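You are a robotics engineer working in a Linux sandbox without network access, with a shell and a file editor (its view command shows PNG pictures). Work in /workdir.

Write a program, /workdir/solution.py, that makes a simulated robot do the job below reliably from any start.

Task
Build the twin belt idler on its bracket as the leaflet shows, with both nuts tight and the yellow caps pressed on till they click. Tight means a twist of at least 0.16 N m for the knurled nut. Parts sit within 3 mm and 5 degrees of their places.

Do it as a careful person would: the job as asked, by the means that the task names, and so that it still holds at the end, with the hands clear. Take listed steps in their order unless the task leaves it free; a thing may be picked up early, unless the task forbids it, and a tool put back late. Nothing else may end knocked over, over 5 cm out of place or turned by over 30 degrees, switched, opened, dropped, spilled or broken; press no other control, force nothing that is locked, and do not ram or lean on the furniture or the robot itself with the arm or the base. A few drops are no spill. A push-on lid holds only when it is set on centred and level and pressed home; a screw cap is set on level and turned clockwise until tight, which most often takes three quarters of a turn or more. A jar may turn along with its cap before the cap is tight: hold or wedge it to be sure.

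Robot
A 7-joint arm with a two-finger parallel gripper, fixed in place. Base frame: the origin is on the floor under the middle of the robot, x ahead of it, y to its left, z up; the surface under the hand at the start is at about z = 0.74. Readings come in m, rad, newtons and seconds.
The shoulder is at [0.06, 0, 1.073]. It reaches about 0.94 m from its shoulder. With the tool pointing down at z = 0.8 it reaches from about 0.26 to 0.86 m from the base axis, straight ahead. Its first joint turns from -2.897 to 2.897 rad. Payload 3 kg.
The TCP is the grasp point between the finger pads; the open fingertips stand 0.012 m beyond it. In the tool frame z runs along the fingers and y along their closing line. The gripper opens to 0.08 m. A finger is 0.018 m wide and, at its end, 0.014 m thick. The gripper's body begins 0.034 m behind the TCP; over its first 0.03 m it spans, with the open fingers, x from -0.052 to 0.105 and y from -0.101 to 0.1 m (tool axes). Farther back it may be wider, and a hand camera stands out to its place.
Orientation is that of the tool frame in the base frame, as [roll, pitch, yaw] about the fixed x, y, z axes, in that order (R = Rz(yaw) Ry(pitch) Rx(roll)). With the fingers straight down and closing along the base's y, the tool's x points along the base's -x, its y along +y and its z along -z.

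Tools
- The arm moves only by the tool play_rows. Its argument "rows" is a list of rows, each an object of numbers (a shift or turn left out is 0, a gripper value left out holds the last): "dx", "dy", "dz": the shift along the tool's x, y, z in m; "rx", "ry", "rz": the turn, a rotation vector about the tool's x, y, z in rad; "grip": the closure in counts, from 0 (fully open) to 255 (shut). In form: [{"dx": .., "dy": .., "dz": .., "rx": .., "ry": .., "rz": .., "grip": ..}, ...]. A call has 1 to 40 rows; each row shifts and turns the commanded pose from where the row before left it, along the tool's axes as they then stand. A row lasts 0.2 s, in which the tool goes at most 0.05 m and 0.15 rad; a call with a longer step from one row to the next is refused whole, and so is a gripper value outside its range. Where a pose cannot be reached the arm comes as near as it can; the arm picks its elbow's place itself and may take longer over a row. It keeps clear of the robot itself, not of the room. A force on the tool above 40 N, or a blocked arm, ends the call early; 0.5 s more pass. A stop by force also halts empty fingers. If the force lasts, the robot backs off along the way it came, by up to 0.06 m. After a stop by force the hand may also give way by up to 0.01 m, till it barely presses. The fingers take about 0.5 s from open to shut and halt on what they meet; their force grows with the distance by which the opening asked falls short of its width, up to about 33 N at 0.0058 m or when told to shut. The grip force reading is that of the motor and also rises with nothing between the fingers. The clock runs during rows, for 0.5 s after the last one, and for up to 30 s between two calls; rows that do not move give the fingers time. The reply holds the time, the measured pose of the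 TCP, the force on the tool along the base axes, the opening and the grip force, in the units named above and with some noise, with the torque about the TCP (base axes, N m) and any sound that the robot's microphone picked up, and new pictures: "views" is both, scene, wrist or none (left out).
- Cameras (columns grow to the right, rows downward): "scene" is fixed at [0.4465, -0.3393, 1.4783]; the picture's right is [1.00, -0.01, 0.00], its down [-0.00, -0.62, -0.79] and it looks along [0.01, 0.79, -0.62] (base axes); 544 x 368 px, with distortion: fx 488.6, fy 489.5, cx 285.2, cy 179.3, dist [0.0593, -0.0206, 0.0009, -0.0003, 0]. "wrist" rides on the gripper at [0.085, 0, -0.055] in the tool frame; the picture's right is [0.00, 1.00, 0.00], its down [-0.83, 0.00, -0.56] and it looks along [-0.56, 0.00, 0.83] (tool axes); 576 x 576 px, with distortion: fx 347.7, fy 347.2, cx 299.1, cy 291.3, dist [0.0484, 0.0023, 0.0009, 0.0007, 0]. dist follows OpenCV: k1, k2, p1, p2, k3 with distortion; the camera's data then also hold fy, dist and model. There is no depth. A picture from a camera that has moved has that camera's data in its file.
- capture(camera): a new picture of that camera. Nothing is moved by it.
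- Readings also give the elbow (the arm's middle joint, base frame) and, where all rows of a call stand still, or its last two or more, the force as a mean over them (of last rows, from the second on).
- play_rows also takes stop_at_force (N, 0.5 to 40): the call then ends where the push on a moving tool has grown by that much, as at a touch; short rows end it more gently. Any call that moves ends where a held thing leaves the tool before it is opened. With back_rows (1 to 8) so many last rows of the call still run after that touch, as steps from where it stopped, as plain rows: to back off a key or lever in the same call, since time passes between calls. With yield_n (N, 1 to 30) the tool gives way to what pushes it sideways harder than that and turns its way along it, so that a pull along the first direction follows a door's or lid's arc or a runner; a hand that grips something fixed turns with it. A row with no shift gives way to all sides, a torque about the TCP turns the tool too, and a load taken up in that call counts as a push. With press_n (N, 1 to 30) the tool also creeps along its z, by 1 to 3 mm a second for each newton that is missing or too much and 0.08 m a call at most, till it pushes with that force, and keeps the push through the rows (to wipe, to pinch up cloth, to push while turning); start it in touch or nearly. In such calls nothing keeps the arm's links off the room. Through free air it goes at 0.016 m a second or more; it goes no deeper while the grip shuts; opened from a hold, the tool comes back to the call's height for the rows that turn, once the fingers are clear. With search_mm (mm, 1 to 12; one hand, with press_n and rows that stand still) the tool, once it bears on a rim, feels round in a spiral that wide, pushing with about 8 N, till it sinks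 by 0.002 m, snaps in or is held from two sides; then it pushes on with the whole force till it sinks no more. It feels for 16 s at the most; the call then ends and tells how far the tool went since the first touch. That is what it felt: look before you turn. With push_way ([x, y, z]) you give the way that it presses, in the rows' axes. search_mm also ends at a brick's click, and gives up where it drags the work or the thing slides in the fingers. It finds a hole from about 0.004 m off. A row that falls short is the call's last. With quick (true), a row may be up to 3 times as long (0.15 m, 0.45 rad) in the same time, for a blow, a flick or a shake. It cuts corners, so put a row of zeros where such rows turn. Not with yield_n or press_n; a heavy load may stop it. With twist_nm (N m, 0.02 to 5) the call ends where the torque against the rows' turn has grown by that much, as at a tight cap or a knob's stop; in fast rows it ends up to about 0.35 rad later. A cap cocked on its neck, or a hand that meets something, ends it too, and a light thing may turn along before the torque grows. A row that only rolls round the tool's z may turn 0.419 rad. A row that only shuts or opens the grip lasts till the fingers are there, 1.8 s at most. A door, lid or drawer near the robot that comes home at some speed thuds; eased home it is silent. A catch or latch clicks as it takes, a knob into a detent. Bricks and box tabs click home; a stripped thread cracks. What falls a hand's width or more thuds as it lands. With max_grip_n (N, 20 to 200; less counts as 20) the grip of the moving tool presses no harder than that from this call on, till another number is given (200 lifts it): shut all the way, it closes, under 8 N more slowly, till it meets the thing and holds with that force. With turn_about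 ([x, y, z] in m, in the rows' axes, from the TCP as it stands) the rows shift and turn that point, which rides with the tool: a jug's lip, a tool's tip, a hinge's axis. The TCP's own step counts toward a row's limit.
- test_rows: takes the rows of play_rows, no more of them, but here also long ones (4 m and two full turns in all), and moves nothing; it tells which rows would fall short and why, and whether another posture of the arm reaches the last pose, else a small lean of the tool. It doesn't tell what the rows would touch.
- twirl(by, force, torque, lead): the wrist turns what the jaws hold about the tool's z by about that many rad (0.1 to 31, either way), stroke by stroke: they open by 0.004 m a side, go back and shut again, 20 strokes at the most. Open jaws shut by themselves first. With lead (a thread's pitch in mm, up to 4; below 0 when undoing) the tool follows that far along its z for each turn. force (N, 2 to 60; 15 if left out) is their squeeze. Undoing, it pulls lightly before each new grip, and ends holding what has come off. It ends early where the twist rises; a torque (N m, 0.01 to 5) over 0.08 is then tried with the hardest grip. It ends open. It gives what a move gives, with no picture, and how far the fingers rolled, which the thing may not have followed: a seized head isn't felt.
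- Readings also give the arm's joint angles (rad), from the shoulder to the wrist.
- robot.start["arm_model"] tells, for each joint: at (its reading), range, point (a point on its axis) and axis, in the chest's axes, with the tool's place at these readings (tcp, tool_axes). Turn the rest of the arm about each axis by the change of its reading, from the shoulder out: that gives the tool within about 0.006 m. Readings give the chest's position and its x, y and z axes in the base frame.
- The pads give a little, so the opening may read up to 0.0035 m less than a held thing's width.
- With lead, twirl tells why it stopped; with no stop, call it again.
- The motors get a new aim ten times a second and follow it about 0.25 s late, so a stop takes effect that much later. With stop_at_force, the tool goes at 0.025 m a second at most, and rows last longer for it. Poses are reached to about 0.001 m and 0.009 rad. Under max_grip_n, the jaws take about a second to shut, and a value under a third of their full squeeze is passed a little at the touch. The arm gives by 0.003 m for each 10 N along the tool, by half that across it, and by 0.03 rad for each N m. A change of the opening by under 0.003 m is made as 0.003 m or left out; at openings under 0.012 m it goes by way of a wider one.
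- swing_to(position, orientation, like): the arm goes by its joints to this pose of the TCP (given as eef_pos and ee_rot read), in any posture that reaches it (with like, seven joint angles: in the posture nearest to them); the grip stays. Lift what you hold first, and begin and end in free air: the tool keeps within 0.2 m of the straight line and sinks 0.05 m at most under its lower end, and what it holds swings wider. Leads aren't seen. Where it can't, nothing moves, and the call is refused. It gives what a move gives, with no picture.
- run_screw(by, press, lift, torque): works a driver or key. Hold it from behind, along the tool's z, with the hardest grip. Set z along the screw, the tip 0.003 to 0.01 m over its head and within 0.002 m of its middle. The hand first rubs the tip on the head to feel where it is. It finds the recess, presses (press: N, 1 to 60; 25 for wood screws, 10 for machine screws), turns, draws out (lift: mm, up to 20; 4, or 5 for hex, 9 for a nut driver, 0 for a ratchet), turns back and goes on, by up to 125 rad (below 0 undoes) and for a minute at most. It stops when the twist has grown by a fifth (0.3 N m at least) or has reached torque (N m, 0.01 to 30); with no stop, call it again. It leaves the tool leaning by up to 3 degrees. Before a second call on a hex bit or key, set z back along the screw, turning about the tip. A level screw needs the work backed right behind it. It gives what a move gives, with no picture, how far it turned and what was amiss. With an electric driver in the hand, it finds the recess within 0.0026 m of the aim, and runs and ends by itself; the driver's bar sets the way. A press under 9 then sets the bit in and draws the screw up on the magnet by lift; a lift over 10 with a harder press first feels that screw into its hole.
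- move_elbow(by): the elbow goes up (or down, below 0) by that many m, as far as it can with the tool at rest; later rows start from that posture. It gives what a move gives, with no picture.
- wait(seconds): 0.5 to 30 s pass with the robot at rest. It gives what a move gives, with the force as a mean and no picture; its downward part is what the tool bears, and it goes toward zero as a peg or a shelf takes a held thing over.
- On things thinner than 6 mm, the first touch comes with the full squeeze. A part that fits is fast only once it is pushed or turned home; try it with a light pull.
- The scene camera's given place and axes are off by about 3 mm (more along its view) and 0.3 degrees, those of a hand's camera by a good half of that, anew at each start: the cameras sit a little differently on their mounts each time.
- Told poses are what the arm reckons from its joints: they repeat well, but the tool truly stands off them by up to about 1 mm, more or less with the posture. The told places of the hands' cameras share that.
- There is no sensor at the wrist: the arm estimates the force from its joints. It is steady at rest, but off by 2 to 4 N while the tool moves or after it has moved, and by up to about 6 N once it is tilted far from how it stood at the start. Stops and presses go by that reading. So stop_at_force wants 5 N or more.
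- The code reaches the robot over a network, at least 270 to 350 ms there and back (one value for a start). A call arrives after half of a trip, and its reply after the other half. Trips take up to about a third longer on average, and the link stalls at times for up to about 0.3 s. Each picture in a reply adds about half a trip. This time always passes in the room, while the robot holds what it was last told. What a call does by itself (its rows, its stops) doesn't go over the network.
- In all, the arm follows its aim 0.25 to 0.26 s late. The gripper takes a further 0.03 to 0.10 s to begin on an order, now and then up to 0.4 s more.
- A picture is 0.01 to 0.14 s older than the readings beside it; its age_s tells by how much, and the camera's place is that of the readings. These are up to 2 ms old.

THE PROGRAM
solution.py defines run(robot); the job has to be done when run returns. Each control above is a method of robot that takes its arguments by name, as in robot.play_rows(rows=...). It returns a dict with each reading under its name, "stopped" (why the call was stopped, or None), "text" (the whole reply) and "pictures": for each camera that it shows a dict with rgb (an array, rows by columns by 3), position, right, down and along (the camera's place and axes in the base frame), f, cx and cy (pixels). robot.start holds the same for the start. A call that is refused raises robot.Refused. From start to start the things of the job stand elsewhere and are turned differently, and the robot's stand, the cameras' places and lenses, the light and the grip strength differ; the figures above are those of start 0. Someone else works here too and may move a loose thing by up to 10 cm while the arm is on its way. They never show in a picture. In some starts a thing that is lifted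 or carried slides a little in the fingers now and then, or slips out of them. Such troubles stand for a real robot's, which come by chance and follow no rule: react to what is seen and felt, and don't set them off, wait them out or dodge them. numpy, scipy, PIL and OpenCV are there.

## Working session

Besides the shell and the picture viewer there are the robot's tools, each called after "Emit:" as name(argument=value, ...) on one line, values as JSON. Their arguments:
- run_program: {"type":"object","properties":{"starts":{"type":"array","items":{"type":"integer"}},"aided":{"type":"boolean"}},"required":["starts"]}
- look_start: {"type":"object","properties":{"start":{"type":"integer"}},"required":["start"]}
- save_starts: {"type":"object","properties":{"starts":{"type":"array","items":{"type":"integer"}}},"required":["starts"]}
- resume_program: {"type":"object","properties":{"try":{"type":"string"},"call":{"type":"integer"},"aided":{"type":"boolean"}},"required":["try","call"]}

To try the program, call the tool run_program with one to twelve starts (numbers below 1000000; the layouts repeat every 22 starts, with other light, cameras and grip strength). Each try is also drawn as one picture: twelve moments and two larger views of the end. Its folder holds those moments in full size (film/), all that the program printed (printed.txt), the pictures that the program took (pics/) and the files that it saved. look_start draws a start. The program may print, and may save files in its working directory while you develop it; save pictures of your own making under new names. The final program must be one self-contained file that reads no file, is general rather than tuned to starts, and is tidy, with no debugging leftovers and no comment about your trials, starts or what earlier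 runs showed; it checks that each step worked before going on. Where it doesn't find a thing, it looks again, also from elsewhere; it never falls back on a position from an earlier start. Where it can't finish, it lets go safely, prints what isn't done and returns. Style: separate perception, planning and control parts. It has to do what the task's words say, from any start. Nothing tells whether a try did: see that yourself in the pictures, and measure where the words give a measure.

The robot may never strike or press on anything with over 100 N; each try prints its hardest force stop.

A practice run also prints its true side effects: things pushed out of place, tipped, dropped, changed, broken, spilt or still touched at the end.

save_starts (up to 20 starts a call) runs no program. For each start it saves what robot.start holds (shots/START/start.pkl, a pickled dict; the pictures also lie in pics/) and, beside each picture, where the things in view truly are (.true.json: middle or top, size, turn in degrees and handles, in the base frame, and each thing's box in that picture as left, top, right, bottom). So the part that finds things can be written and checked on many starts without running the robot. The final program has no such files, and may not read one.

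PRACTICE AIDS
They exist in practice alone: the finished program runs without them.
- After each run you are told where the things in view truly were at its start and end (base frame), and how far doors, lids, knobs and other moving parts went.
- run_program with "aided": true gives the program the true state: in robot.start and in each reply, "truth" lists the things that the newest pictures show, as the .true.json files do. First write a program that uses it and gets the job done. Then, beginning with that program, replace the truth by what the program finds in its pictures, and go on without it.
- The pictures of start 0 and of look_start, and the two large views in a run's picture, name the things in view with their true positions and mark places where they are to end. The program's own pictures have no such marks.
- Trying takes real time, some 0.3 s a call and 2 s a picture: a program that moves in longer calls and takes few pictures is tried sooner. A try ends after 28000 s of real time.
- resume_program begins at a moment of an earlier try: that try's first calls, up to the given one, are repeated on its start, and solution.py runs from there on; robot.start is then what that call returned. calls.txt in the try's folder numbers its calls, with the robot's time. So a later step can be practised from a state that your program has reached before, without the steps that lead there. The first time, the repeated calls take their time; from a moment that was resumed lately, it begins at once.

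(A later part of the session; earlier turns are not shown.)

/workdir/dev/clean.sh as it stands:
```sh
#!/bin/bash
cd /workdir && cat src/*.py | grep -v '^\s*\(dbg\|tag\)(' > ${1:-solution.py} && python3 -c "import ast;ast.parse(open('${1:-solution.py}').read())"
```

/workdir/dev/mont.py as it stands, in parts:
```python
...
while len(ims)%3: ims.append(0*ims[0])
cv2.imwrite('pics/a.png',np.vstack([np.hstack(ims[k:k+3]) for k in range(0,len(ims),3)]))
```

Emit:
run_program(starts=[400,406,221,5], aided=true)

```text
start 400: the program ran to its end; ended at 199 s after 60 calls; force stops 0; side effects: none; picture: runs/054_start400/film.png
truly, at the start (base frame, m): spacer ring middle [0.123, 0.761, 0.753], turned -54.0 degrees; ball bearing middle [0.183, 0.814, 0.753], turned -54.0 degrees; ball bearing middle [0.256, 0.713, 0.753], turned -54.0 degrees; distance tube middle [0.193, 0.663, 0.755], turned -54.0 degrees; plain pulley middle [0.703, 0.408, 0.764], turned -68.0 degrees; dust shield middle [0.627, 0.378, 0.753], turned -68.0 degrees; rubber mount middle [0.276, 0.822, 0.758], turned -54.0 degrees; mount liner middle [0.777, 0.254, 0.761], turned -68.0 degrees; spacer ring middle [0.158, 0.712, 0.753], turned -54.0 degrees; ball bearing middle [0.22, 0.764, 0.753], turned -54.0 degrees; ball bearing middle [0.292, 0.663, 0.753], turned -54.0 degrees; distance tube middle [0.225, 0.619, 0.755], turned -54.0 degrees; ribbed pulley middle [0.736, 0.324, 0.764], turned -68.0 degrees; dust shield middle [0.658, 0.298, 0.753], turned -68.0 degrees; rubber mount middle [0.329, 0.748, 0.758], turned -54.0 degrees; mount liner middle [0.721, 0.232, 0.761], turned -68.0 degrees
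truly, at the end (base frame, m): spacer ring middle [0.123, 0.761, 0.753], turned -54.0 degrees; ball bearing middle [0.183, 0.814, 0.753], turned -54.0 degrees; ball bearing middle [0.256, 0.713, 0.753], turned -54.0 degrees; distance tube middle [0.332, 0.431, 0.749], turned -76.0 degrees; plain pulley middle [0.703, 0.408, 0.764], turned -68.0 degrees; dust shield middle [0.627, 0.378, 0.753], turned -68.0 degrees; rubber mount middle [0.276, 0.822, 0.758], turned -54.0 degrees; mount liner middle [0.777, 0.254, 0.761], turned -68.0 degrees; spacer ring middle [0.158, 0.712, 0.753], turned -54.0 degrees; ball bearing middle [0.22, 0.764, 0.753], turned -54.0 degrees; ball bearing middle [0.292, 0.663, 0.753], turned -54.0 degrees; distance tube middle [0.312, 0.509, 0.747], turned 119.0 degrees; ribbed pulley middle [0.736, 0.324, 0.764], turned -68.0 degrees; dust shield middle [0.658, 0.298, 0.753], turned -68.0 degrees; rubber mount middle [0.329, 0.748, 0.758], turned -54.0 degrees; mount liner middle [0.721, 0.232, 0.761], turned -68.0 degrees
found [0.313 0.507 0.748] 1.59 0.50
0 the fingers missed the tube
found [0.224 0.624 0.758] 1.57 0.66
righted [0.312 0.508 0.74 ]

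start 406: the program ran to its end; ended at 222 s after 58 calls; force stops 0; side effects: none; picture: runs/054_start406/film.png
truly, at the start (base frame, m): spacer ring middle [0.078, 0.694, 0.753], turned -39.0 degrees; ball bearing middle [0.122, 0.762, 0.753], turned -39.0 degrees; ball bearing middle [0.219, 0.684, 0.753], turned -39.0 degrees; distance tube middle [0.172, 0.619, 0.755], turned -39.0 degrees; plain pulley middle [0.731, 0.423, 0.764], turned -61.0 degrees; dust shield middle [0.66, 0.383, 0.753], turned -61.0 degrees; rubber mount middle [0.209, 0.794, 0.758], turned -39.0 degrees; mount liner middle [0.825, 0.281, 0.761], turned -61.0 degrees; spacer ring middle [0.125, 0.657, 0.753], turned -39.0 degrees; ball bearing middle [0.17, 0.723, 0.753], turned -39.0 degrees; ball bearing middle [0.267, 0.646, 0.753], turned -39.0 degrees; distance tube middle [0.215, 0.585, 0.755], turned -39.0 degrees; ribbed pulley middle [0.775, 0.345, 0.764], turned -61.0 degrees; dust shield middle [0.701, 0.309, 0.753], turned -61.0 degrees; rubber mount middle [0.28, 0.738, 0.758], turned -39.0 degrees; mount liner middle [0.772, 0.252, 0.761], turned -61.0 degrees
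truly, at the end (base frame, m): spacer ring middle [0.078, 0.694, 0.753], turned -39.0 degrees; ball bearing middle [0.122, 0.762, 0.753], turned -39.0 degrees; ball bearing middle [0.219, 0.684, 0.753], turned -39.0 degrees; distance tube middle [0.425, 0.428, 0.747], turned 94.0 degrees; plain pulley middle [0.731, 0.423, 0.764], turned -61.0 degrees; dust shield middle [0.66, 0.383, 0.753], turned -61.0 degrees; rubber mount middle [0.209, 0.794, 0.758], turned -39.0 degrees; spacer ring middle [0.125, 0.657, 0.753], turned -39.0 degrees; ball bearing middle [0.17, 0.723, 0.753], turned -39.0 degrees; ball bearing middle [0.267, 0.646, 0.753], turned -39.0 degrees; distance tube middle [0.335, 0.5, 0.747], turned 144.0 degrees; dust shield middle [0.701, 0.309, 0.753], turned -61.0 degrees; rubber mount middle [0.28, 0.738, 0.758], turned -39.0 degrees; mount liner middle [0.772, 0.252, 0.761], turned -61.0 degrees; knurled nut middle [0.589, 0.358, 0.754], turned -61.0 degrees; thread cap middle [0.651, 0.247, 0.755], turned -61.0 degrees
found [0.31  0.511 0.749] 1.46 0.61
righted [0.335 0.5   0.74 ]
found [0.172 0.626 0.756] 1.58 0.72
righted [0.425 0.428 0.74 ]

start 221: the program ran to its end; ended at 288 s after 66 calls; force stops 0; side effects: none; picture: runs/054_start221/film.png
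truly, at the start (base frame, m): spacer ring middle [0.103, 0.747, 0.753], turned -44.0 degrees; ball bearing middle [0.153, 0.81, 0.753], turned -44.0 degrees; ball bearing middle [0.242, 0.725, 0.753], turned -44.0 degrees; distance tube middle [0.19, 0.664, 0.755], turned -44.0 degrees; plain pulley middle [0.646, 0.423, 0.764], turned -46.0 degrees; dust shield middle [0.586, 0.366, 0.753], turned -46.0 degrees; rubber mount middle [0.243, 0.835, 0.758], turned -44.0 degrees; mount liner middle [0.772, 0.308, 0.761], turned -46.0 degrees; spacer ring middle [0.147, 0.706, 0.753], turned -44.0 degrees; ball bearing middle [0.198, 0.768, 0.753], turned -44.0 degrees; ball bearing middle [0.287, 0.682, 0.753], turned -44.0 degrees; distance tube middle [0.23, 0.626, 0.755], turned -44.0 degrees; ribbed pulley middle [0.708, 0.358, 0.764], turned -46.0 degrees; dust shield middle [0.645, 0.305, 0.753], turned -46.0 degrees; rubber mount middle [0.308, 0.773, 0.758], turned -44.0 degrees; mount liner middle [0.728, 0.267, 0.761], turned -46.0 degrees
truly, at the end (base frame, m): spacer ring middle [0.103, 0.747, 0.753], turned -44.0 degrees; ball bearing middle [0.242, 0.725, 0.753], turned -44.0 degrees; distance tube middle [0.335, 0.501, 0.747], turned 160.0 degrees; plain pulley middle [0.646, 0.423, 0.764], turned -46.0 degrees; dust shield middle [0.586, 0.366, 0.753], turned -46.0 degrees; rubber mount middle [0.243, 0.835, 0.758], turned -44.0 degrees; mount liner middle [0.772, 0.308, 0.761], turned -46.0 degrees; spacer ring middle [0.147, 0.706, 0.753], turned -44.0 degrees; ball bearing middle [0.287, 0.682, 0.753], turned -44.0 degrees; distance tube middle [0.426, 0.428, 0.747], turned 107.0 degrees; ribbed pulley middle [0.708, 0.358, 0.764], turned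 -46.0 degrees; dust shield middle [0.645, 0.305, 0.753], turned -46.0 degrees; rubber mount middle [0.308, 0.773, 0.758], turned -44.0 degrees; mount liner middle [0.728, 0.267, 0.761], turned -46.0 degrees; knurled nut middle [0.525, 0.324, 0.754], turned -46.0 degrees; thread cap middle [0.612, 0.232, 0.755], turned -46.0 degrees
found [0.312 0.509 0.75 ] 1.52 0.58
righted [0.336 0.501 0.74 ]
found [0.233 0.634 0.756] 1.60 0.63
righted [0.426 0.428 0.74 ]

start 5: the program ran to its end; ended at 257 s after 65 calls; force stops 0; side effects: none; picture: runs/054_start5/film.png
truly, at the start (base frame, m): spacer ring middle [0.658, 0.501, 0.753], turned -113.0 degrees; ball bearing middle [0.734, 0.476, 0.753], turned -113.0 degrees; ball bearing middle [0.685, 0.363, 0.753], turned -113.0 degrees; distance tube middle [0.61, 0.391, 0.755], turned -113.0 degrees; plain pulley middle [0.711, -0.178, 0.764], turned -100.0 degrees; dust shield middle [0.63, -0.164, 0.753], turned -100.0 degrees; rubber mount middle [0.789, 0.4, 0.758], turned -113.0 degrees; mount liner middle [0.692, -0.348, 0.761], turned -100.0 degrees; spacer ring middle [0.634, 0.446, 0.753], turned -113.0 degrees; ball bearing middle [0.71, 0.419, 0.753], turned -113.0 degrees; ball bearing middle [0.66, 0.306, 0.753], turned -113.0 degrees; distance tube middle [0.588, 0.34, 0.755], turned -113.0 degrees; ribbed pulley middle [0.695, -0.267, 0.764], turned -100.0 degrees; dust shield middle [0.615, -0.247, 0.753], turned -100.0 degrees; rubber mount middle [0.753, 0.318, 0.758], turned -113.0 degrees; mount liner middle [0.633, -0.337, 0.761], turned -100.0 degrees
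truly, at the end (base frame, m): ball bearing middle [0.685, 0.363, 0.753], turned -113.0 degrees; distance tube middle [0.604, 0.037, 0.747], turned -159.0 degrees; plain pulley middle [0.711, -0.178, 0.764], turned -100.0 degrees; dust shield middle [0.63, -0.164, 0.753], turned -100.0 degrees; rubber mount middle [0.789, 0.4, 0.758], turned -113.0 degrees; mount liner middle [0.692, -0.348, 0.761], turned -100.0 degrees; ball bearing middle [0.71, 0.419, 0.753], turned -113.0 degrees; ball bearing middle [0.66, 0.306, 0.753], turned -113.0 degrees; distance tube middle [0.587, 0.145, 0.747], turned 92.0 degrees; ribbed pulley middle [0.695, -0.267, 0.764], turned -100.0 degrees; dust shield middle [0.615, -0.247, 0.753], turned -100.0 degrees; mount liner middle [0.633, -0.337, 0.761], turned -100.0 degrees; knurled nut middle [0.559, -0.139, 0.754], turned -100.0 degrees; thread cap middle [0.537, -0.264, 0.755], turned -100.0 degrees; knurled nut middle [0.548, -0.202, 0.754], turned -100.0 degrees; thread cap middle [0.527, -0.318, 0.755], turned -100.0 degrees
found [0.604 0.147 0.75 ] 1.60 0.54
righted [0.587 0.145 0.741]
found [0.618 0.395 0.759] 1.55 0.73
righted [0.604 0.037 0.741]
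```

```bash
cd /workdir && dev/clean.sh && awk 'length>120' solution.py | wc -l; diff final_052.py solution.py; grep -n "dbg\|tag(\|open(\|truth" solution.py; python3 -m pyflakes solution.py 2>&1 | head; python3 -c "import solution" && cp solution.py final_055.py && cp -r src src_bak7 && md5sum solution.py
```

```text
0
166a167,180
>     def by_rim(self):
>         """Whether it has to be gripped by its rim: an overturned shield covers its own hub."""
>         return self.kind is SHIELD and self.axis[2] < 0
> 
>     @property
>     def waist(self):
>         """The point at which it is gripped."""
>         return self.placed((MM if self.by_rim else (self.kind.hold + self.kind.height) / 2) * UP)
> 
>     @property
>     def width(self):
>         return 2 * self.kind.radius if self.by_rim else self.kind.width
> 
>     @property
913a928
> TIPPING_LEAN = 1.45                     # takes an overturned shield past its balance
930,931c945,951
<     """The wind that has the wrist on the robot's side."""
<     return 2 * np.pi if lean > 0.15 else np.pi
---
>     """The wind that has the wrist on the robot's side of the fingers, or beside them if they are nearly level."""
>     return np.pi * (1.5 if lean > 1.1 else 2 if lean > 0.15 else 1)
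> 
> 
> def release_lean(hold):
>     """The lean in which a stray part is put down. A shield cannot lie on its side, so it is righted in one go."""
>     return np.clip(hold.lean, LEANS[0], TIPPING_LEAN if hold.kind is SHIELD else LEANS[1])
963,964c983,985
<     """How far the lowest point of the fingers and their load is below the TCP."""
<     return max(finger_depth(pose.lean), pose.tcp[2] - hold.part(pose.tcp, pose.axes).lowest if hold else 0.0)
---
>     """How far the lowest point of the hand and its load is below the TCP."""
>     body = 2 * MM - (BODY_BOXES * pose.axes[2]).min(1).sum(1).min()
>     return max(finger_depth(pose.lean), body, pose.tcp[2] - hold.part(pose.tcp, pose.axes).lowest if hold else 0.0)
1004,1006c1025,1027
< def crowding(pose, kind, obstacles):
<     """A cost that grows as the hand, open round such a part, gets near to things; infinite where it cannot be."""
<     room = clearance(pose, kind.width + JAW_ROOM, obstacles) if reachable(pose) else 0.0
---
> def crowding(pose, width, obstacles):
>     """A cost that grows as the hand, open round so wide a part, gets near to things; infinite where it cannot be."""
>     room = clearance(pose, width + JAW_ROOM, obstacles) if reachable(pose) else 0.0
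1093c1114
<                 cost += sum(crowding(hold.pose(foot, towards + wind), hold.kind, obstacles) for foot in feet)
---
>                 cost += sum(crowding(hold.pose(foot, towards + wind), hold.kind.width, obstacles) for foot in feet)
1131c1152
<         waist, best = part.placed((part.kind.hold + part.kind.height) / 2 * UP), (np.inf, None)
---
>         waist, best = part.waist, (np.inf, None)
1139,1141c1160,1162
<             upright = 0.0 if endwise else Hold.measured(part, pose.tcp, pose.axes).lean
<             cost = 40 - 6 * askew if endwise else 6 * askew + 12 * abs(upright - np.clip(upright, *LEANS))
<             cost += abs(lean) + abs(upright) + 0.2 * abs(wind - easy_wind(lean))
---
>             hold = Hold.measured(part, pose.tcp, pose.axes)
>             cost = 40 - 6 * askew if endwise else 6 * askew + 12 * abs(hold.lean - release_lean(hold)) + abs(hold.lean)
>             cost += abs(lean) + 0.2 * abs(wind - easy_wind(lean))
1145c1166
<                 cost += min(extra + sum(crowding(place, part.kind, obstacles) for place in way_down)
---
>                 cost += min(extra + sum(crowding(place, part.width, obstacles) for place in way_down)
1156c1177
<         leaning = Hold(hold.kind, np.zeros(3), np.clip(hold.lean, *LEANS))
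---
>         leaning = Hold(hold.kind, np.zeros(3), release_lean(hold))
1610c1631
<         view = self.look_from(pose.shifted(HOVER * UP), kind.width + JAW_ROOM)
---
>         view = self.look_from(pose.shifted(HOVER * UP), part.width + JAW_ROOM)
python3.13: No module named pyflakes
df6da3c642ab13e8452217603af7a46f  solution.py
```

Emit:
run_program(starts=[574,575,576,578,579,581,582,583,584,585,586,599])

```text
start 574: the program ran to its end; ended at 861 s after 309 calls; force stops 0; side effects: none; picture: runs/055_start574/film.png
truly, at the start (base frame, m): spacer ring middle [0.116, 0.685, 0.753], turned -13.0 degrees; ball bearing middle [0.126, 0.764, 0.753], turned -13.0 degrees; distance tube middle [0.233, 0.658, 0.755], turned -13.0 degrees; plain pulley middle [0.724, 0.422, 0.764], turned -64.0 degrees; dust shield middle [0.651, 0.386, 0.753], turned -64.0 degrees; rubber mount middle [0.19, 0.832, 0.758], turned -13.0 degrees; mount liner middle [0.809, 0.274, 0.761], turned -64.0 degrees; spacer ring middle [0.174, 0.671, 0.753], turned -13.0 degrees; ball bearing middle [0.186, 0.751, 0.753], turned -13.0 degrees; distance tube middle [0.286, 0.646, 0.755], turned -13.0 degrees; ribbed pulley middle [0.764, 0.341, 0.764], turned -64.0 degrees; dust shield middle [0.688, 0.31, 0.753], turned -64.0 degrees; mount liner middle [0.755, 0.248, 0.761], turned -64.0 degrees; knurled nut middle [0.579, 0.365, 0.754], turned -64.0 degrees; thread cap middle [0.634, 0.25, 0.755], turned -64.0 degrees; knurled nut middle [0.607, 0.307, 0.754], turned -64.0 degrees
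truly, at the end (base frame, m): plain pulley middle [0.458, 0.587, 0.789], turned -41.0 degrees; dust shield middle [0.458, 0.588, 0.811], turned -44.0 degrees; rubber mount middle [0.554, 0.492, 0.76], turned -35.0 degrees; mount liner middle [0.554, 0.492, 0.766], turned -23.0 degrees; ribbed pulley middle [0.518, 0.528, 0.789], turned -41.0 degrees; dust shield middle [0.518, 0.528, 0.811], turned -42.0 degrees; rubber mount middle [0.422, 0.625, 0.76], turned -61.0 degrees; mount liner middle [0.422, 0.625, 0.766], turned -53.0 degrees; knurled nut middle [0.459, 0.588, 0.823], turned -43.0 degrees; thread cap middle [0.459, 0.588, 0.836], turned -29.0 degrees; knurled nut middle [0.518, 0.528, 0.823], turned -45.0 degrees; thread cap middle [0.518, 0.528, 0.836], turned -33.0 degrees; idler bracket middle [0.488, 0.558, 0.793], turned -45.0 degrees; idler leaflet middle [0.727, 0.666, 0.873], turned -44.0 degrees; pulley parts board middle [0.689, 0.316, 0.75], turned -64.0 degrees; bearing parts board middle [0.215, 0.739, 0.744], turned -13.0 degrees
left shield: the shield slipped out of the fingers
left shield: the shield slipped out of the fingers
The idler is built: both nuts are tight and both caps have clicked.

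start 575: the program ran to its end; ended at 788 s after 284 calls; force stops 0; side effects: none; picture: runs/055_start575/film.png
truly, at the start (base frame, m): spacer ring middle [0.118, 0.724, 0.753], turned -43.0 degrees; ball bearing middle [0.167, 0.788, 0.753], turned -43.0 degrees; ball bearing middle [0.257, 0.703, 0.753], turned -43.0 degrees; distance tube middle [0.205, 0.642, 0.755], turned -43.0 degrees; plain pulley middle [0.701, 0.414, 0.764], turned -32.0 degrees; dust shield middle [0.658, 0.344, 0.753], turned -32.0 degrees; rubber mount middle [0.256, 0.813, 0.758], turned -43.0 degrees; mount liner middle [0.852, 0.335, 0.761], turned -32.0 degrees; spacer ring middle [0.161, 0.683, 0.753], turned -43.0 degrees; ball bearing middle [0.212, 0.745, 0.753], turned -43.0 degrees; ball bearing middle [0.302, 0.661, 0.753], turned -43.0 degrees; distance tube middle [0.245, 0.604, 0.755], turned -43.0 degrees; ribbed pulley middle [0.778, 0.367, 0.764], turned -32.0 degrees; dust shield middle [0.731, 0.3, 0.753], turned -32.0 degrees; rubber mount middle [0.322, 0.752, 0.758], turned -43.0 degrees; mount liner middle [0.821, 0.284, 0.761], turned -32.0 degrees
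truly, at the end (base frame, m): plain pulley middle [0.458, 0.589, 0.789], turned -9.0 degrees; dust shield middle [0.458, 0.589, 0.811], turned -7.0 degrees; rubber mount middle [0.554, 0.492, 0.76], turned -54.0 degrees; mount liner middle [0.422, 0.625, 0.766], turned -23.0 degrees; ribbed pulley middle [0.517, 0.529, 0.789], turned -10.0 degrees; dust shield middle [0.517, 0.529, 0.811], turned -7.0 degrees; rubber mount middle [0.422, 0.626, 0.76], turned -87.0 degrees; mount liner middle [0.554, 0.492, 0.766], turned 5.0 degrees; knurled nut middle [0.458, 0.589, 0.823], turned -19.0 degrees; thread cap middle [0.458, 0.589, 0.836], turned 6.0 degrees; knurled nut middle [0.517, 0.529, 0.823], turned -5.0 degrees; thread cap middle [0.517, 0.529, 0.836], turned 2.0 degrees; idler bracket middle [0.488, 0.559, 0.793], turned -45.0 degrees; idler leaflet middle [0.675, 0.751, 0.873], turned -46.0 degrees; pulley parts board middle [0.728, 0.306, 0.75], turned -32.0 degrees; bearing parts board middle [0.231, 0.721, 0.744], turned -43.0 degrees
The idler is built: both nuts are tight and both caps have clicked.

start 576: the program ran to its end; ended at 708 s after 274 calls; force stops 0; side effects: none; picture: runs/055_start576/film.png
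truly, at the start (base frame, m): spacer ring middle [0.123, 0.761, 0.753], turned -54.0 degrees; ball bearing middle [0.183, 0.814, 0.753], turned -54.0 degrees; ball bearing middle [0.256, 0.713, 0.753], turned -54.0 degrees; distance tube middle [0.193, 0.663, 0.755], turned -54.0 degrees; plain pulley middle [0.703, 0.408, 0.764], turned -68.0 degrees; dust shield middle [0.627, 0.378, 0.753], turned -68.0 degrees; rubber mount middle [0.276, 0.822, 0.758], turned -54.0 degrees; mount liner middle [0.777, 0.254, 0.761], turned -68.0 degrees; spacer ring middle [0.158, 0.712, 0.753], turned -54.0 degrees; ball bearing middle [0.22, 0.764, 0.753], turned -54.0 degrees; ball bearing middle [0.292, 0.663, 0.753], turned -54.0 degrees; distance tube middle [0.225, 0.619, 0.755], turned -54.0 degrees; ribbed pulley middle [0.736, 0.324, 0.764], turned -68.0 degrees; dust shield middle [0.658, 0.298, 0.753], turned -68.0 degrees; rubber mount middle [0.329, 0.748, 0.758], turned -54.0 degrees; mount liner middle [0.721, 0.232, 0.761], turned -68.0 degrees
truly, at the end (base frame, m): plain pulley middle [0.458, 0.588, 0.789], turned -45.0 degrees; dust shield middle [0.458, 0.588, 0.811], turned -46.0 degrees; rubber mount middle [0.553, 0.492, 0.76], turned -68.0 degrees; mount liner middle [0.553, 0.492, 0.766], turned -32.0 degrees; ribbed pulley middle [0.518, 0.529, 0.789], turned -45.0 degrees; dust shield middle [0.517, 0.529, 0.811], turned -46.0 degrees; rubber mount middle [0.422, 0.625, 0.76], turned -101.0 degrees; mount liner middle [0.421, 0.625, 0.766], turned -58.0 degrees; knurled nut middle [0.458, 0.588, 0.823], turned -45.0 degrees; thread cap middle [0.458, 0.588, 0.836], turned -36.0 degrees; knurled nut middle [0.517, 0.529, 0.823], turned -47.0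 degrees; thread cap middle [0.517, 0.529, 0.836], turned -38.0 degrees; idler bracket middle [0.488, 0.559, 0.793], turned -45.0 degrees; idler leaflet middle [0.582, 0.816, 0.873], turned -46.0 degrees; pulley parts board middle [0.66, 0.305, 0.75], turned -68.0 degrees; bearing parts board middle [0.234, 0.735, 0.744], turned -54.0 degrees
The idler is built: both nuts are tight and both caps have clicked.

start 578: the program ran to its end; ended at 1029 s after 350 calls; force stops 0; side effects: none; picture: runs/055_start578/film.png
truly, at the start (base frame, m): spacer ring middle [0.109, 0.694, 0.753], turned -22.0 degrees; ball bearing middle [0.132, 0.771, 0.753], turned -22.0 degrees; ball bearing middle [0.247, 0.724, 0.753], turned -22.0 degrees; distance tube middle [0.22, 0.649, 0.755], turned -22.0 degrees; plain pulley middle [0.692, 0.451, 0.764], turned -50.0 degrees; dust shield middle [0.629, 0.398, 0.753], turned -50.0 degrees; rubber mount middle [0.207, 0.827, 0.758], turned -22.0 degrees; mount liner middle [0.811, 0.328, 0.761], turned -50.0 degrees; spacer ring middle [0.165, 0.671, 0.753], turned -22.0 degrees; ball bearing middle [0.19, 0.748, 0.753], turned -22.0 degrees; ball bearing middle [0.304, 0.7, 0.753], turned -22.0 degrees; distance tube middle [0.271, 0.628, 0.755], turned -22.0 degrees; ribbed pulley middle [0.75, 0.382, 0.764], turned -50.0 degrees; dust shield middle [0.684, 0.333, 0.753], turned -50.0 degrees; rubber mount middle [0.291, 0.793, 0.758], turned -22.0 degrees; mount liner middle [0.765, 0.29, 0.761], turned -50.0 degrees
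truly, at the end (base frame, m): plain pulley middle [0.458, 0.589, 0.789], turned -29.0 degrees; dust shield middle [0.458, 0.589, 0.811], turned -26.0 degrees; rubber mount middle [0.554, 0.492, 0.76], turned -39.0 degrees; mount liner middle [0.554, 0.493, 0.766], turned -17.0 degrees; ribbed pulley middle [0.518, 0.53, 0.789], turned -30.0 degrees; dust shield middle [0.517, 0.529, 0.811], turned -29.0 degrees; rubber mount middle [0.422, 0.626, 0.76], turned -73.0 degrees; mount liner middle [0.422, 0.625, 0.766], turned -43.0 degrees; knurled nut middle [0.458, 0.589, 0.823], turned -28.0 degrees; thread cap middle [0.458, 0.589, 0.836], turned -20.0 degrees; knurled nut middle [0.518, 0.529, 0.823], turned -30.0 degrees; thread cap middle [0.518, 0.529, 0.836], turned -20.0 degrees; idler bracket middle [0.488, 0.559, 0.793], turned -45.0 degrees; idler leaflet middle [0.688, 0.732, 0.873], turned -43.0 degrees; pulley parts board middle [0.684, 0.339, 0.75], turned -50.0 degrees; bearing parts board middle [0.216, 0.731, 0.744], turned -22.0 degrees
right spacer: the fingers missed the spacer
left bearing: the bearing slipped out of the fingers
left bearing: the bearing slipped out of the fingers
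left shield: the shield slipped out of the fingers
left nut: the nut slipped out of the fingers
The idler is built: both nuts are tight and both caps have clicked.

start 579: the program ran to its end; ended at 896 s after 315 calls; force stops 0; side effects: none; picture: runs/055_start579/film.png
truly, at the start (base frame, m): spacer ring middle [0.104, 0.745, 0.753], turned -36.0 degrees; ball bearing middle [0.144, 0.815, 0.753], turned -36.0 degrees; ball bearing middle [0.245, 0.742, 0.753], turned -36.0 degrees; distance tube middle [0.201, 0.675, 0.755], turned -36.0 degrees; plain pulley middle [0.675, 0.389, 0.764], turned -42.0 degrees; dust shield middle [0.62, 0.328, 0.753], turned -42.0 degrees; rubber mount middle [0.23, 0.851, 0.758], turned -36.0 degrees; mount liner middle [0.81, 0.285, 0.761], turned -42.0 degrees; spacer ring middle [0.153, 0.71, 0.753], turned -36.0 degrees; ball bearing middle [0.195, 0.778, 0.753], turned -36.0 degrees; ball bearing middle [0.295, 0.706, 0.753], turned -36.0 degrees; distance tube middle [0.246, 0.643, 0.755], turned -36.0 degrees; ribbed pulley middle [0.742, 0.329, 0.764], turned -42.0 degrees; dust shield middle [0.684, 0.271, 0.753], turned -42.0 degrees; rubber mount middle [0.303, 0.798, 0.758], turned -36.0 degrees; mount liner middle [0.77, 0.24, 0.761], turned -42.0 degrees
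truly, at the end (base frame, m): plain pulley middle [0.458, 0.589, 0.789], turned -18.0 degrees; dust shield middle [0.458, 0.589, 0.811], turned -16.0 degrees; rubber mount middle [0.554, 0.492, 0.76], turned -60.0 degrees; mount liner middle [0.421, 0.626, 0.766], turned -34.0 degrees; ribbed pulley middle [0.517, 0.529, 0.789], turned -18.0 degrees; dust shield middle [0.517, 0.529, 0.811], turned -16.0 degrees; rubber mount middle [0.422, 0.626, 0.76], turned -87.0 degrees; mount liner middle [0.554, 0.492, 0.766], turned -15.0 degrees; knurled nut middle [0.458, 0.589, 0.823], turned -14.0 degrees; thread cap middle [0.458, 0.589, 0.836], turned -5.0 degrees; knurled nut middle [0.517, 0.529, 0.823], turned -11.0 degrees; thread cap middle [0.517, 0.529, 0.836], turned -5.0 degrees; idler bracket middle [0.488, 0.559, 0.793], turned -45.0 degrees; idler leaflet middle [0.702, 0.645, 0.873], turned -36.0 degrees; pulley parts board middle [0.683, 0.277, 0.75], turned -42.0 degrees; bearing parts board middle [0.217, 0.756, 0.744], turned -36.0 degrees
left spacer: the spacer slipped out of the fingers
left tube: the tube slipped out of the fingers
The idler is built: both nuts are tight and both caps have clicked.

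start 581: the program ran to its end; ended at 720 s after 281 calls; force stops 0; side effects: none; picture: runs/055_start581/film.png
truly, at the start (base frame, m): spacer ring middle [0.612, 0.455, 0.753], turned -92.0 degrees; ball bearing middle [0.693, 0.46, 0.753], turned -92.0 degrees; ball bearing middle [0.689, 0.337, 0.753], turned -92.0 degrees; distance tube middle [0.609, 0.335, 0.755], turned -92.0 degrees; plain pulley middle [0.777, -0.232, 0.764], turned -109.0 degrees; dust shield middle [0.7, -0.205, 0.753], turned -109.0 degrees; rubber mount middle [0.771, 0.41, 0.758], turned -92.0 degrees; mount liner middle [0.732, -0.397, 0.761], turned -109.0 degrees; spacer ring middle [0.611, 0.395, 0.753], turned -92.0 degrees; ball bearing middle [0.691, 0.398, 0.753], turned -92.0 degrees; ball bearing middle [0.688, 0.275, 0.753], turned -92.0 degrees; distance tube middle [0.608, 0.28, 0.755], turned -92.0 degrees; ribbed pulley middle [0.747, -0.317, 0.764], turned -109.0 degrees; dust shield middle [0.671, -0.285, 0.753], turned -109.0 degrees; rubber mount middle [0.769, 0.32, 0.758], turned -92.0 degrees; mount liner middle [0.675, -0.377, 0.761], turned -109.0 degrees
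truly, at the end (base frame, m): plain pulley middle [0.74, 0.093, 0.789], turned -84.0 degrees; dust shield middle [0.74, 0.093, 0.811], turned -84.0 degrees; rubber mount middle [0.74, -0.043, 0.76], turned -100.0 degrees; mount liner middle [0.74, -0.043, 0.766], turned -66.0 degrees; ribbed pulley middle [0.74, 0.009, 0.789], turned -84.0 degrees; dust shield middle [0.74, 0.009, 0.811], turned -84.0 degrees; rubber mount middle [0.74, 0.144, 0.76], turned -132.0 degrees; mount liner middle [0.74, 0.144, 0.766], turned -89.0 degrees; knurled nut middle [0.74, 0.093, 0.823], turned -86.0 degrees; thread cap middle [0.74, 0.093, 0.836], turned -74.0 degrees; knurled nut middle [0.74, 0.009, 0.823], turned -86.0 degrees; thread cap middle [0.74, 0.009, 0.836], turned -75.0 degrees; idler bracket middle [0.74, 0.051, 0.793], turned -90.0 degrees; idler leaflet middle [0.995, 0.139, 0.873], turned -88.0 degrees; pulley parts board middle [0.677, -0.282, 0.75], turned -109.0 degrees; bearing parts board middle [0.685, 0.368, 0.744], turned -92.0 degrees
The idler is built: both nuts are tight and both caps have clicked.

start 582: the program ran to its end; ended at 737 s after 284 calls; force stops 0; side effects: none; picture: runs/055_start582/film.png
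truly, at the start (base frame, m): spacer ring middle [0.078, 0.694, 0.753], turned -39.0 degrees; ball bearing middle [0.122, 0.762, 0.753], turned -39.0 degrees; ball bearing middle [0.219, 0.684, 0.753], turned -39.0 degrees; distance tube middle [0.172, 0.619, 0.755], turned -39.0 degrees; plain pulley middle [0.731, 0.423, 0.764], turned -61.0 degrees; dust shield middle [0.66, 0.383, 0.753], turned -61.0 degrees; rubber mount middle [0.209, 0.794, 0.758], turned -39.0 degrees; mount liner middle [0.825, 0.281, 0.761], turned -61.0 degrees; spacer ring middle [0.125, 0.657, 0.753], turned -39.0 degrees; ball bearing middle [0.17, 0.723, 0.753], turned -39.0 degrees; ball bearing middle [0.267, 0.646, 0.753], turned -39.0 degrees; distance tube middle [0.215, 0.585, 0.755], turned -39.0 degrees; ribbed pulley middle [0.775, 0.345, 0.764], turned -61.0 degrees; dust shield middle [0.701, 0.309, 0.753], turned -61.0 degrees; rubber mount middle [0.28, 0.738, 0.758], turned -39.0 degrees; mount liner middle [0.772, 0.252, 0.761], turned -61.0 degrees
truly, at the end (base frame, m): plain pulley middle [0.458, 0.589, 0.789], turned -37.0 degrees; dust shield middle [0.458, 0.589, 0.811], turned -37.0 degrees; rubber mount middle [0.554, 0.492, 0.76], turned -53.0 degrees; mount liner middle [0.554, 0.492, 0.766], turned -23.0 degrees; ribbed pulley middle [0.517, 0.529, 0.789], turned -37.0 degrees; dust shield middle [0.517, 0.529, 0.811], turned -37.0 degrees; rubber mount middle [0.421, 0.626, 0.76], turned -86.0 degrees; mount liner middle [0.421, 0.626, 0.766], turned -50.0 degrees; knurled nut middle [0.458, 0.589, 0.823], turned -40.0 degrees; thread cap middle [0.458, 0.589, 0.836], turned -28.0 degrees; knurled nut middle [0.517, 0.529, 0.823], turned -40.0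 degrees; thread cap middle [0.517, 0.529, 0.836], turned -30.0 degrees; idler bracket middle [0.488, 0.559, 0.793], turned -45.0 degrees; idler leaflet middle [0.665, 0.751, 0.873], turned -42.0 degrees; pulley parts board middle [0.702, 0.316, 0.75], turned -61.0 degrees; bearing parts board middle [0.191, 0.7, 0.744], turned -39.0 degrees
The idler is built: both nuts are tight and both caps have clicked.

start 583: the program ran to its end; ended at 739 s after 285 calls; force stops 0; side effects: none; picture: runs/055_start583/film.png
truly, at the start (base frame, m): spacer ring middle [0.078, 0.663, 0.753], turned -16.0 degrees; ball bearing middle [0.092, 0.743, 0.753], turned -16.0 degrees; ball bearing middle [0.212, 0.709, 0.753], turned -16.0 degrees; distance tube middle [0.194, 0.631, 0.755], turned -16.0 degrees; plain pulley middle [0.641, 0.399, 0.764], turned -43.0 degrees; dust shield middle [0.584, 0.339, 0.753], turned -43.0 degrees; rubber mount middle [0.16, 0.806, 0.758], turned -16.0 degrees; mount liner middle [0.772, 0.291, 0.761], turned -43.0 degrees; spacer ring middle [0.136, 0.647, 0.753], turned -16.0 degrees; ball bearing middle [0.152, 0.726, 0.753], turned -16.0 degrees; ball bearing middle [0.271, 0.692, 0.753], turned -16.0 degrees; distance tube middle [0.247, 0.616, 0.755], turned -16.0 degrees; ribbed pulley middle [0.706, 0.337, 0.764], turned -43.0 degrees; dust shield middle [0.646, 0.281, 0.753], turned -43.0 degrees; rubber mount middle [0.247, 0.782, 0.758], turned -16.0 degrees; mount liner middle [0.731, 0.247, 0.761], turned -43.0 degrees
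truly, at the end (base frame, m): plain pulley middle [0.458, 0.589, 0.789], turned -22.0 degrees; dust shield middle [0.458, 0.589, 0.811], turned -21.0 degrees; rubber mount middle [0.554, 0.492, 0.76], turned -35.0 degrees; mount liner middle [0.421, 0.625, 0.766], turned -35.0 degrees; ribbed pulley middle [0.517, 0.529, 0.789], turned -22.0 degrees; dust shield middle [0.517, 0.529, 0.811], turned -20.0 degrees; rubber mount middle [0.421, 0.625, 0.76], turned -69.0 degrees; mount liner middle [0.553, 0.492, 0.766], turned -8.0 degrees; knurled nut middle [0.458, 0.588, 0.823], turned -20.0 degrees; thread cap middle [0.458, 0.588, 0.836], turned -8.0 degrees; knurled nut middle [0.517, 0.529, 0.823], turned -21.0 degrees; thread cap middle [0.517, 0.529, 0.836], turned -10.0 degrees; idler bracket middle [0.488, 0.559, 0.793], turned -45.0 degrees; idler leaflet middle [0.66, 0.688, 0.873], turned -40.0 degrees; pulley parts board middle [0.645, 0.287, 0.75], turned -43.0 degrees; bearing parts board middle [0.181, 0.712, 0.744], turned -16.0 degrees
The idler is built: both nuts are tight and both caps have clicked.

start 584: the program ran to its end; ended at 772 s after 289 calls; force stops 0; side effects: none; picture: runs/055_start584/film.png
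truly, at the start (base frame, m): spacer ring middle [0.123, 0.686, 0.753], turned -27.0 degrees; ball bearing middle [0.153, 0.761, 0.753], turned -27.0 degrees; ball bearing middle [0.263, 0.703, 0.753], turned -27.0 degrees; distance tube middle [0.23, 0.63, 0.755], turned -27.0 degrees; plain pulley middle [0.672, 0.419, 0.764], turned -55.0 degrees; dust shield middle [0.605, 0.372, 0.753], turned -55.0 degrees; rubber mount middle [0.233, 0.809, 0.758], turned -27.0 degrees; mount liner middle [0.78, 0.287, 0.761], turned -55.0 degrees; spacer ring middle [0.176, 0.658, 0.753], turned -27.0 degrees; ball bearing middle [0.208, 0.732, 0.753], turned -27.0 degrees; ball bearing middle [0.318, 0.675, 0.753], turned -27.0 degrees; distance tube middle [0.278, 0.605, 0.755], turned -27.0 degrees; ribbed pulley middle [0.724, 0.345, 0.764], turned -55.0 degrees; dust shield middle [0.654, 0.302, 0.753], turned -55.0 degrees; rubber mount middle [0.312, 0.768, 0.758], turned -27.0 degrees; mount liner middle [0.731, 0.252, 0.761], turned -55.0 degrees
truly, at the end (base frame, m): plain pulley middle [0.458, 0.589, 0.789], turned -33.0 degrees; dust shield middle [0.458, 0.589, 0.811], turned -34.0 degrees; rubber mount middle [0.553, 0.492, 0.76], turned -45.0 degrees; mount liner middle [0.553, 0.492, 0.766], turned -26.0 degrees; ribbed pulley middle [0.517, 0.529, 0.789], turned -33.0 degrees; dust shield middle [0.517, 0.529, 0.811], turned -32.0 degrees; rubber mount middle [0.421, 0.625, 0.76], turned -68.0 degrees; mount liner middle [0.421, 0.625, 0.766], turned -45.0 degrees; knurled nut middle [0.458, 0.589, 0.823], turned -34.0 degrees; thread cap middle [0.458, 0.589, 0.836], turned -8.0 degrees; knurled nut middle [0.517, 0.529, 0.823], turned -35.0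 degrees; thread cap middle [0.517, 0.529, 0.836], turned -23.0 degrees; idler bracket middle [0.488, 0.559, 0.793], turned -45.0 degrees; idler leaflet middle [0.628, 0.766, 0.873], turned -54.0 degrees; pulley parts board middle [0.655, 0.308, 0.75], turned -55.0 degrees; bearing parts board middle [0.233, 0.713, 0.744], turned -27.0 degrees
left cap: the cap is no longer where it was
The idler is built: both nuts are tight and both caps have clicked.

start 585: the program ran to its end; ended at 772 s after 281 calls; force stops 0; side effects: none; picture: runs/055_start585/film.png
truly, at the start (base frame, m): spacer ring middle [0.142, 0.755, 0.753], turned -50.0 degrees; ball bearing middle [0.198, 0.813, 0.753], turned -50.0 degrees; ball bearing middle [0.278, 0.717, 0.753], turned -50.0 degrees; distance tube middle [0.219, 0.663, 0.755], turned -50.0 degrees; plain pulley middle [0.671, 0.425, 0.764], turned -46.0 degrees; dust shield middle [0.613, 0.368, 0.753], turned -46.0 degrees; rubber mount middle [0.29, 0.827, 0.758], turned -50.0 degrees; mount liner middle [0.799, 0.311, 0.761], turned -46.0 degrees; spacer ring middle [0.18, 0.709, 0.753], turned -50.0 degrees; ball bearing middle [0.238, 0.765, 0.753], turned -50.0 degrees; ball bearing middle [0.317, 0.67, 0.753], turned -50.0 degrees; distance tube middle [0.254, 0.621, 0.755], turned -50.0 degrees; ribbed pulley middle [0.734, 0.36, 0.764], turned -46.0 degrees; dust shield middle [0.672, 0.307, 0.753], turned -46.0 degrees; rubber mount middle [0.348, 0.758, 0.758], turned -50.0 degrees; mount liner middle [0.756, 0.27, 0.761], turned -46.0 degrees
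truly, at the end (base frame, m): plain pulley middle [0.458, 0.589, 0.789], turned -25.0 degrees; dust shield middle [0.459, 0.588, 0.811], turned -23.0 degrees; rubber mount middle [0.554, 0.492, 0.76], turned -66.0 degrees; mount liner middle [0.555, 0.492, 0.766], turned -15.0 degrees; ribbed pulley middle [0.517, 0.528, 0.789], turned -25.0 degrees; dust shield middle [0.518, 0.529, 0.811], turned -23.0 degrees; rubber mount middle [0.422, 0.625, 0.76], turned -98.0 degrees; mount liner middle [0.423, 0.626, 0.766], turned -36.0 degrees; knurled nut middle [0.459, 0.588, 0.823], turned -24.0 degrees; thread cap middle [0.459, 0.588, 0.836], turned -12.0 degrees; knurled nut middle [0.518, 0.528, 0.823], turned -24.0 degrees; thread cap middle [0.518, 0.528, 0.836], turned -14.0 degrees; idler bracket middle [0.488, 0.558, 0.793], turned -45.0 degrees; idler leaflet middle [0.602, 0.803, 0.873], turned -43.0 degrees; pulley parts board middle [0.671, 0.313, 0.75], turned -46.0 degrees; bearing parts board middle [0.254, 0.738, 0.744], turned -50.0 degrees
right rubber mount: the rubber mount is no longer where it was
The idler is built: both nuts are tight and both caps have clicked.

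start 586: the program ran to its end; ended at 735 s after 286 calls; force stops 0; side effects: none; picture: runs/055_start586/film.png
truly, at the start (base frame, m): spacer ring middle [0.112, 0.68, 0.753], turned -32.0 degrees; ball bearing middle [0.148, 0.752, 0.753], turned -32.0 degrees; ball bearing middle [0.253, 0.686, 0.753], turned -32.0 degrees; distance tube middle [0.213, 0.616, 0.755], turned -32.0 degrees; plain pulley middle [0.673, 0.397, 0.764], turned -57.0 degrees; dust shield middle [0.605, 0.352, 0.753], turned -57.0 degrees; rubber mount middle [0.231, 0.794, 0.758], turned -32.0 degrees; mount liner middle [0.777, 0.261, 0.761], turned -57.0 degrees; spacer ring middle [0.162, 0.648, 0.753], turned -32.0 degrees; ball bearing middle [0.2, 0.719, 0.753], turned -32.0 degrees; ball bearing middle [0.305, 0.652, 0.753], turned -32.0 degrees; distance tube middle [0.26, 0.586, 0.755], turned -32.0 degrees; ribbed pulley middle [0.723, 0.322, 0.764], turned -57.0 degrees; dust shield middle [0.651, 0.281, 0.753], turned -57.0 degrees; rubber mount middle [0.307, 0.746, 0.758], turned -32.0 degrees; mount liner middle [0.726, 0.229, 0.761], turned -57.0 degrees
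truly, at the end (base frame, m): plain pulley middle [0.458, 0.588, 0.789], turned -34.0 degrees; dust shield middle [0.458, 0.588, 0.811], turned -34.0 degrees; rubber mount middle [0.554, 0.492, 0.76], turned -49.0 degrees; mount liner middle [0.554, 0.492, 0.766], turned -21.0 degrees; ribbed pulley middle [0.518, 0.529, 0.789], turned -33.0 degrees; dust shield middle [0.517, 0.529, 0.811], turned -33.0 degrees; rubber mount middle [0.421, 0.625, 0.76], turned -80.0 degrees; mount liner middle [0.422, 0.625, 0.766], turned -44.0 degrees; knurled nut middle [0.458, 0.588, 0.823], turned -36.0 degrees; thread cap middle [0.458, 0.588, 0.836], turned -24.0 degrees; knurled nut middle [0.517, 0.529, 0.823], turned -35.0 degrees; thread cap middle [0.517, 0.529, 0.836], turned -25.0 degrees; idler bracket middle [0.488, 0.559, 0.793], turned -45.0 degrees; idler leaflet middle [0.681, 0.674, 0.873], turned -42.0 degrees; pulley parts board middle [0.652, 0.287, 0.75], turned -57.0 degrees; bearing parts board middle [0.224, 0.698, 0.744], turned -32.0 degrees
The idler is built: both nuts are tight and both caps have clicked.

start 599: the program ran to its end; ended at 773 s after 281 calls; force stops 0; side effects: none; picture: runs/055_start599/film.png
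truly, at the start (base frame, m): spacer ring middle [0.658, 0.501, 0.753], turned -113.0 degrees; ball bearing middle [0.734, 0.477, 0.753], turned -113.0 degrees; ball bearing middle [0.685, 0.363, 0.753], turned -113.0 degrees; distance tube middle [0.61, 0.391, 0.755], turned -113.0 degrees; plain pulley middle [0.711, -0.178, 0.764], turned -100.0 degrees; dust shield middle [0.63, -0.164, 0.753], turned -100.0 degrees; rubber mount middle [0.789, 0.401, 0.758], turned -113.0 degrees; mount liner middle [0.692, -0.348, 0.761], turned -100.0 degrees; spacer ring middle [0.634, 0.446, 0.753], turned -113.0 degrees; ball bearing middle [0.71, 0.42, 0.753], turned -113.0 degrees; ball bearing middle [0.66, 0.306, 0.753], turned -113.0 degrees; distance tube middle [0.588, 0.34, 0.755], turned -113.0 degrees; ribbed pulley middle [0.695, -0.267, 0.764], turned -100.0 degrees; dust shield middle [0.615, -0.247, 0.753], turned -100.0 degrees; rubber mount middle [0.753, 0.318, 0.758], turned -113.0 degrees; mount liner middle [0.633, -0.337, 0.761], turned -100.0 degrees
truly, at the end (base frame, m): plain pulley middle [0.74, 0.092, 0.789], turned -77.0 degrees; dust shield middle [0.74, 0.092, 0.811], turned -77.0 degrees; rubber mount middle [0.74, -0.044, 0.76], turned -123.0 degrees; mount liner middle [0.741, 0.143, 0.766], turned -83.0 degrees; ribbed pulley middle [0.74, 0.008, 0.789], turned -77.0 degrees; dust shield middle [0.74, 0.008, 0.811], turned -75.0 degrees; rubber mount middle [0.741, 0.144, 0.76], turned -157.0 degrees; mount liner middle [0.74, -0.044, 0.766], turned -56.0 degrees; knurled nut middle [0.74, 0.092, 0.823], turned -77.0 degrees; thread cap middle [0.74, 0.092, 0.836], turned -63.0 degrees; knurled nut middle [0.74, 0.008, 0.823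], turned -77.0 degrees; thread cap middle [0.74, 0.008, 0.836], turned -65.0 degrees; idler bracket middle [0.74, 0.05, 0.793], turned -90.0 degrees; idler leaflet middle [0.95, -0.082, 0.873], turned -97.0 degrees; pulley parts board middle [0.62, -0.243, 0.75], turned -100.0 degrees; bearing parts board middle [0.693, 0.393, 0.744], turned -113.0 degrees
The idler is built: both nuts are tight and both caps have clicked.
```

```bash
cd /workdir && python3 - <<'EOF'
import cv2,numpy as np,glob
ims=[]
for d in sorted(glob.glob('runs/055_start*')):
    im=cv2.imread(sorted(glob.glob(d+'/film/*.png'))[-1])
    im=cv2.resize(im,(500,int(500*im.shape[0]/im.shape[1]))); cv2.putText(im,d[-3:],(5,22),0,.8,(0,0,255),2); ims.append(im)
cv2.imwrite('pics/a.png',np.vstack([np.hstack(ims[i:i+3]) for i in range(0,12,3)]))
EOF
md5sum solution.py final_055.py; cmp solution.py runs/055_start599/solution.py && echo same; grep -n -i "start\b\|trial\|earlier run\|debug\|TODO" solution.py | grep '#\|"""' | head
```

```text
df6da3c642ab13e8452217603af7a46f  solution.py
df6da3c642ab13e8452217603af7a46f  final_055.py
same
1203:        """The point by way of which a load gets from start to end over the fewest loose parts, and yet soon."""
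```

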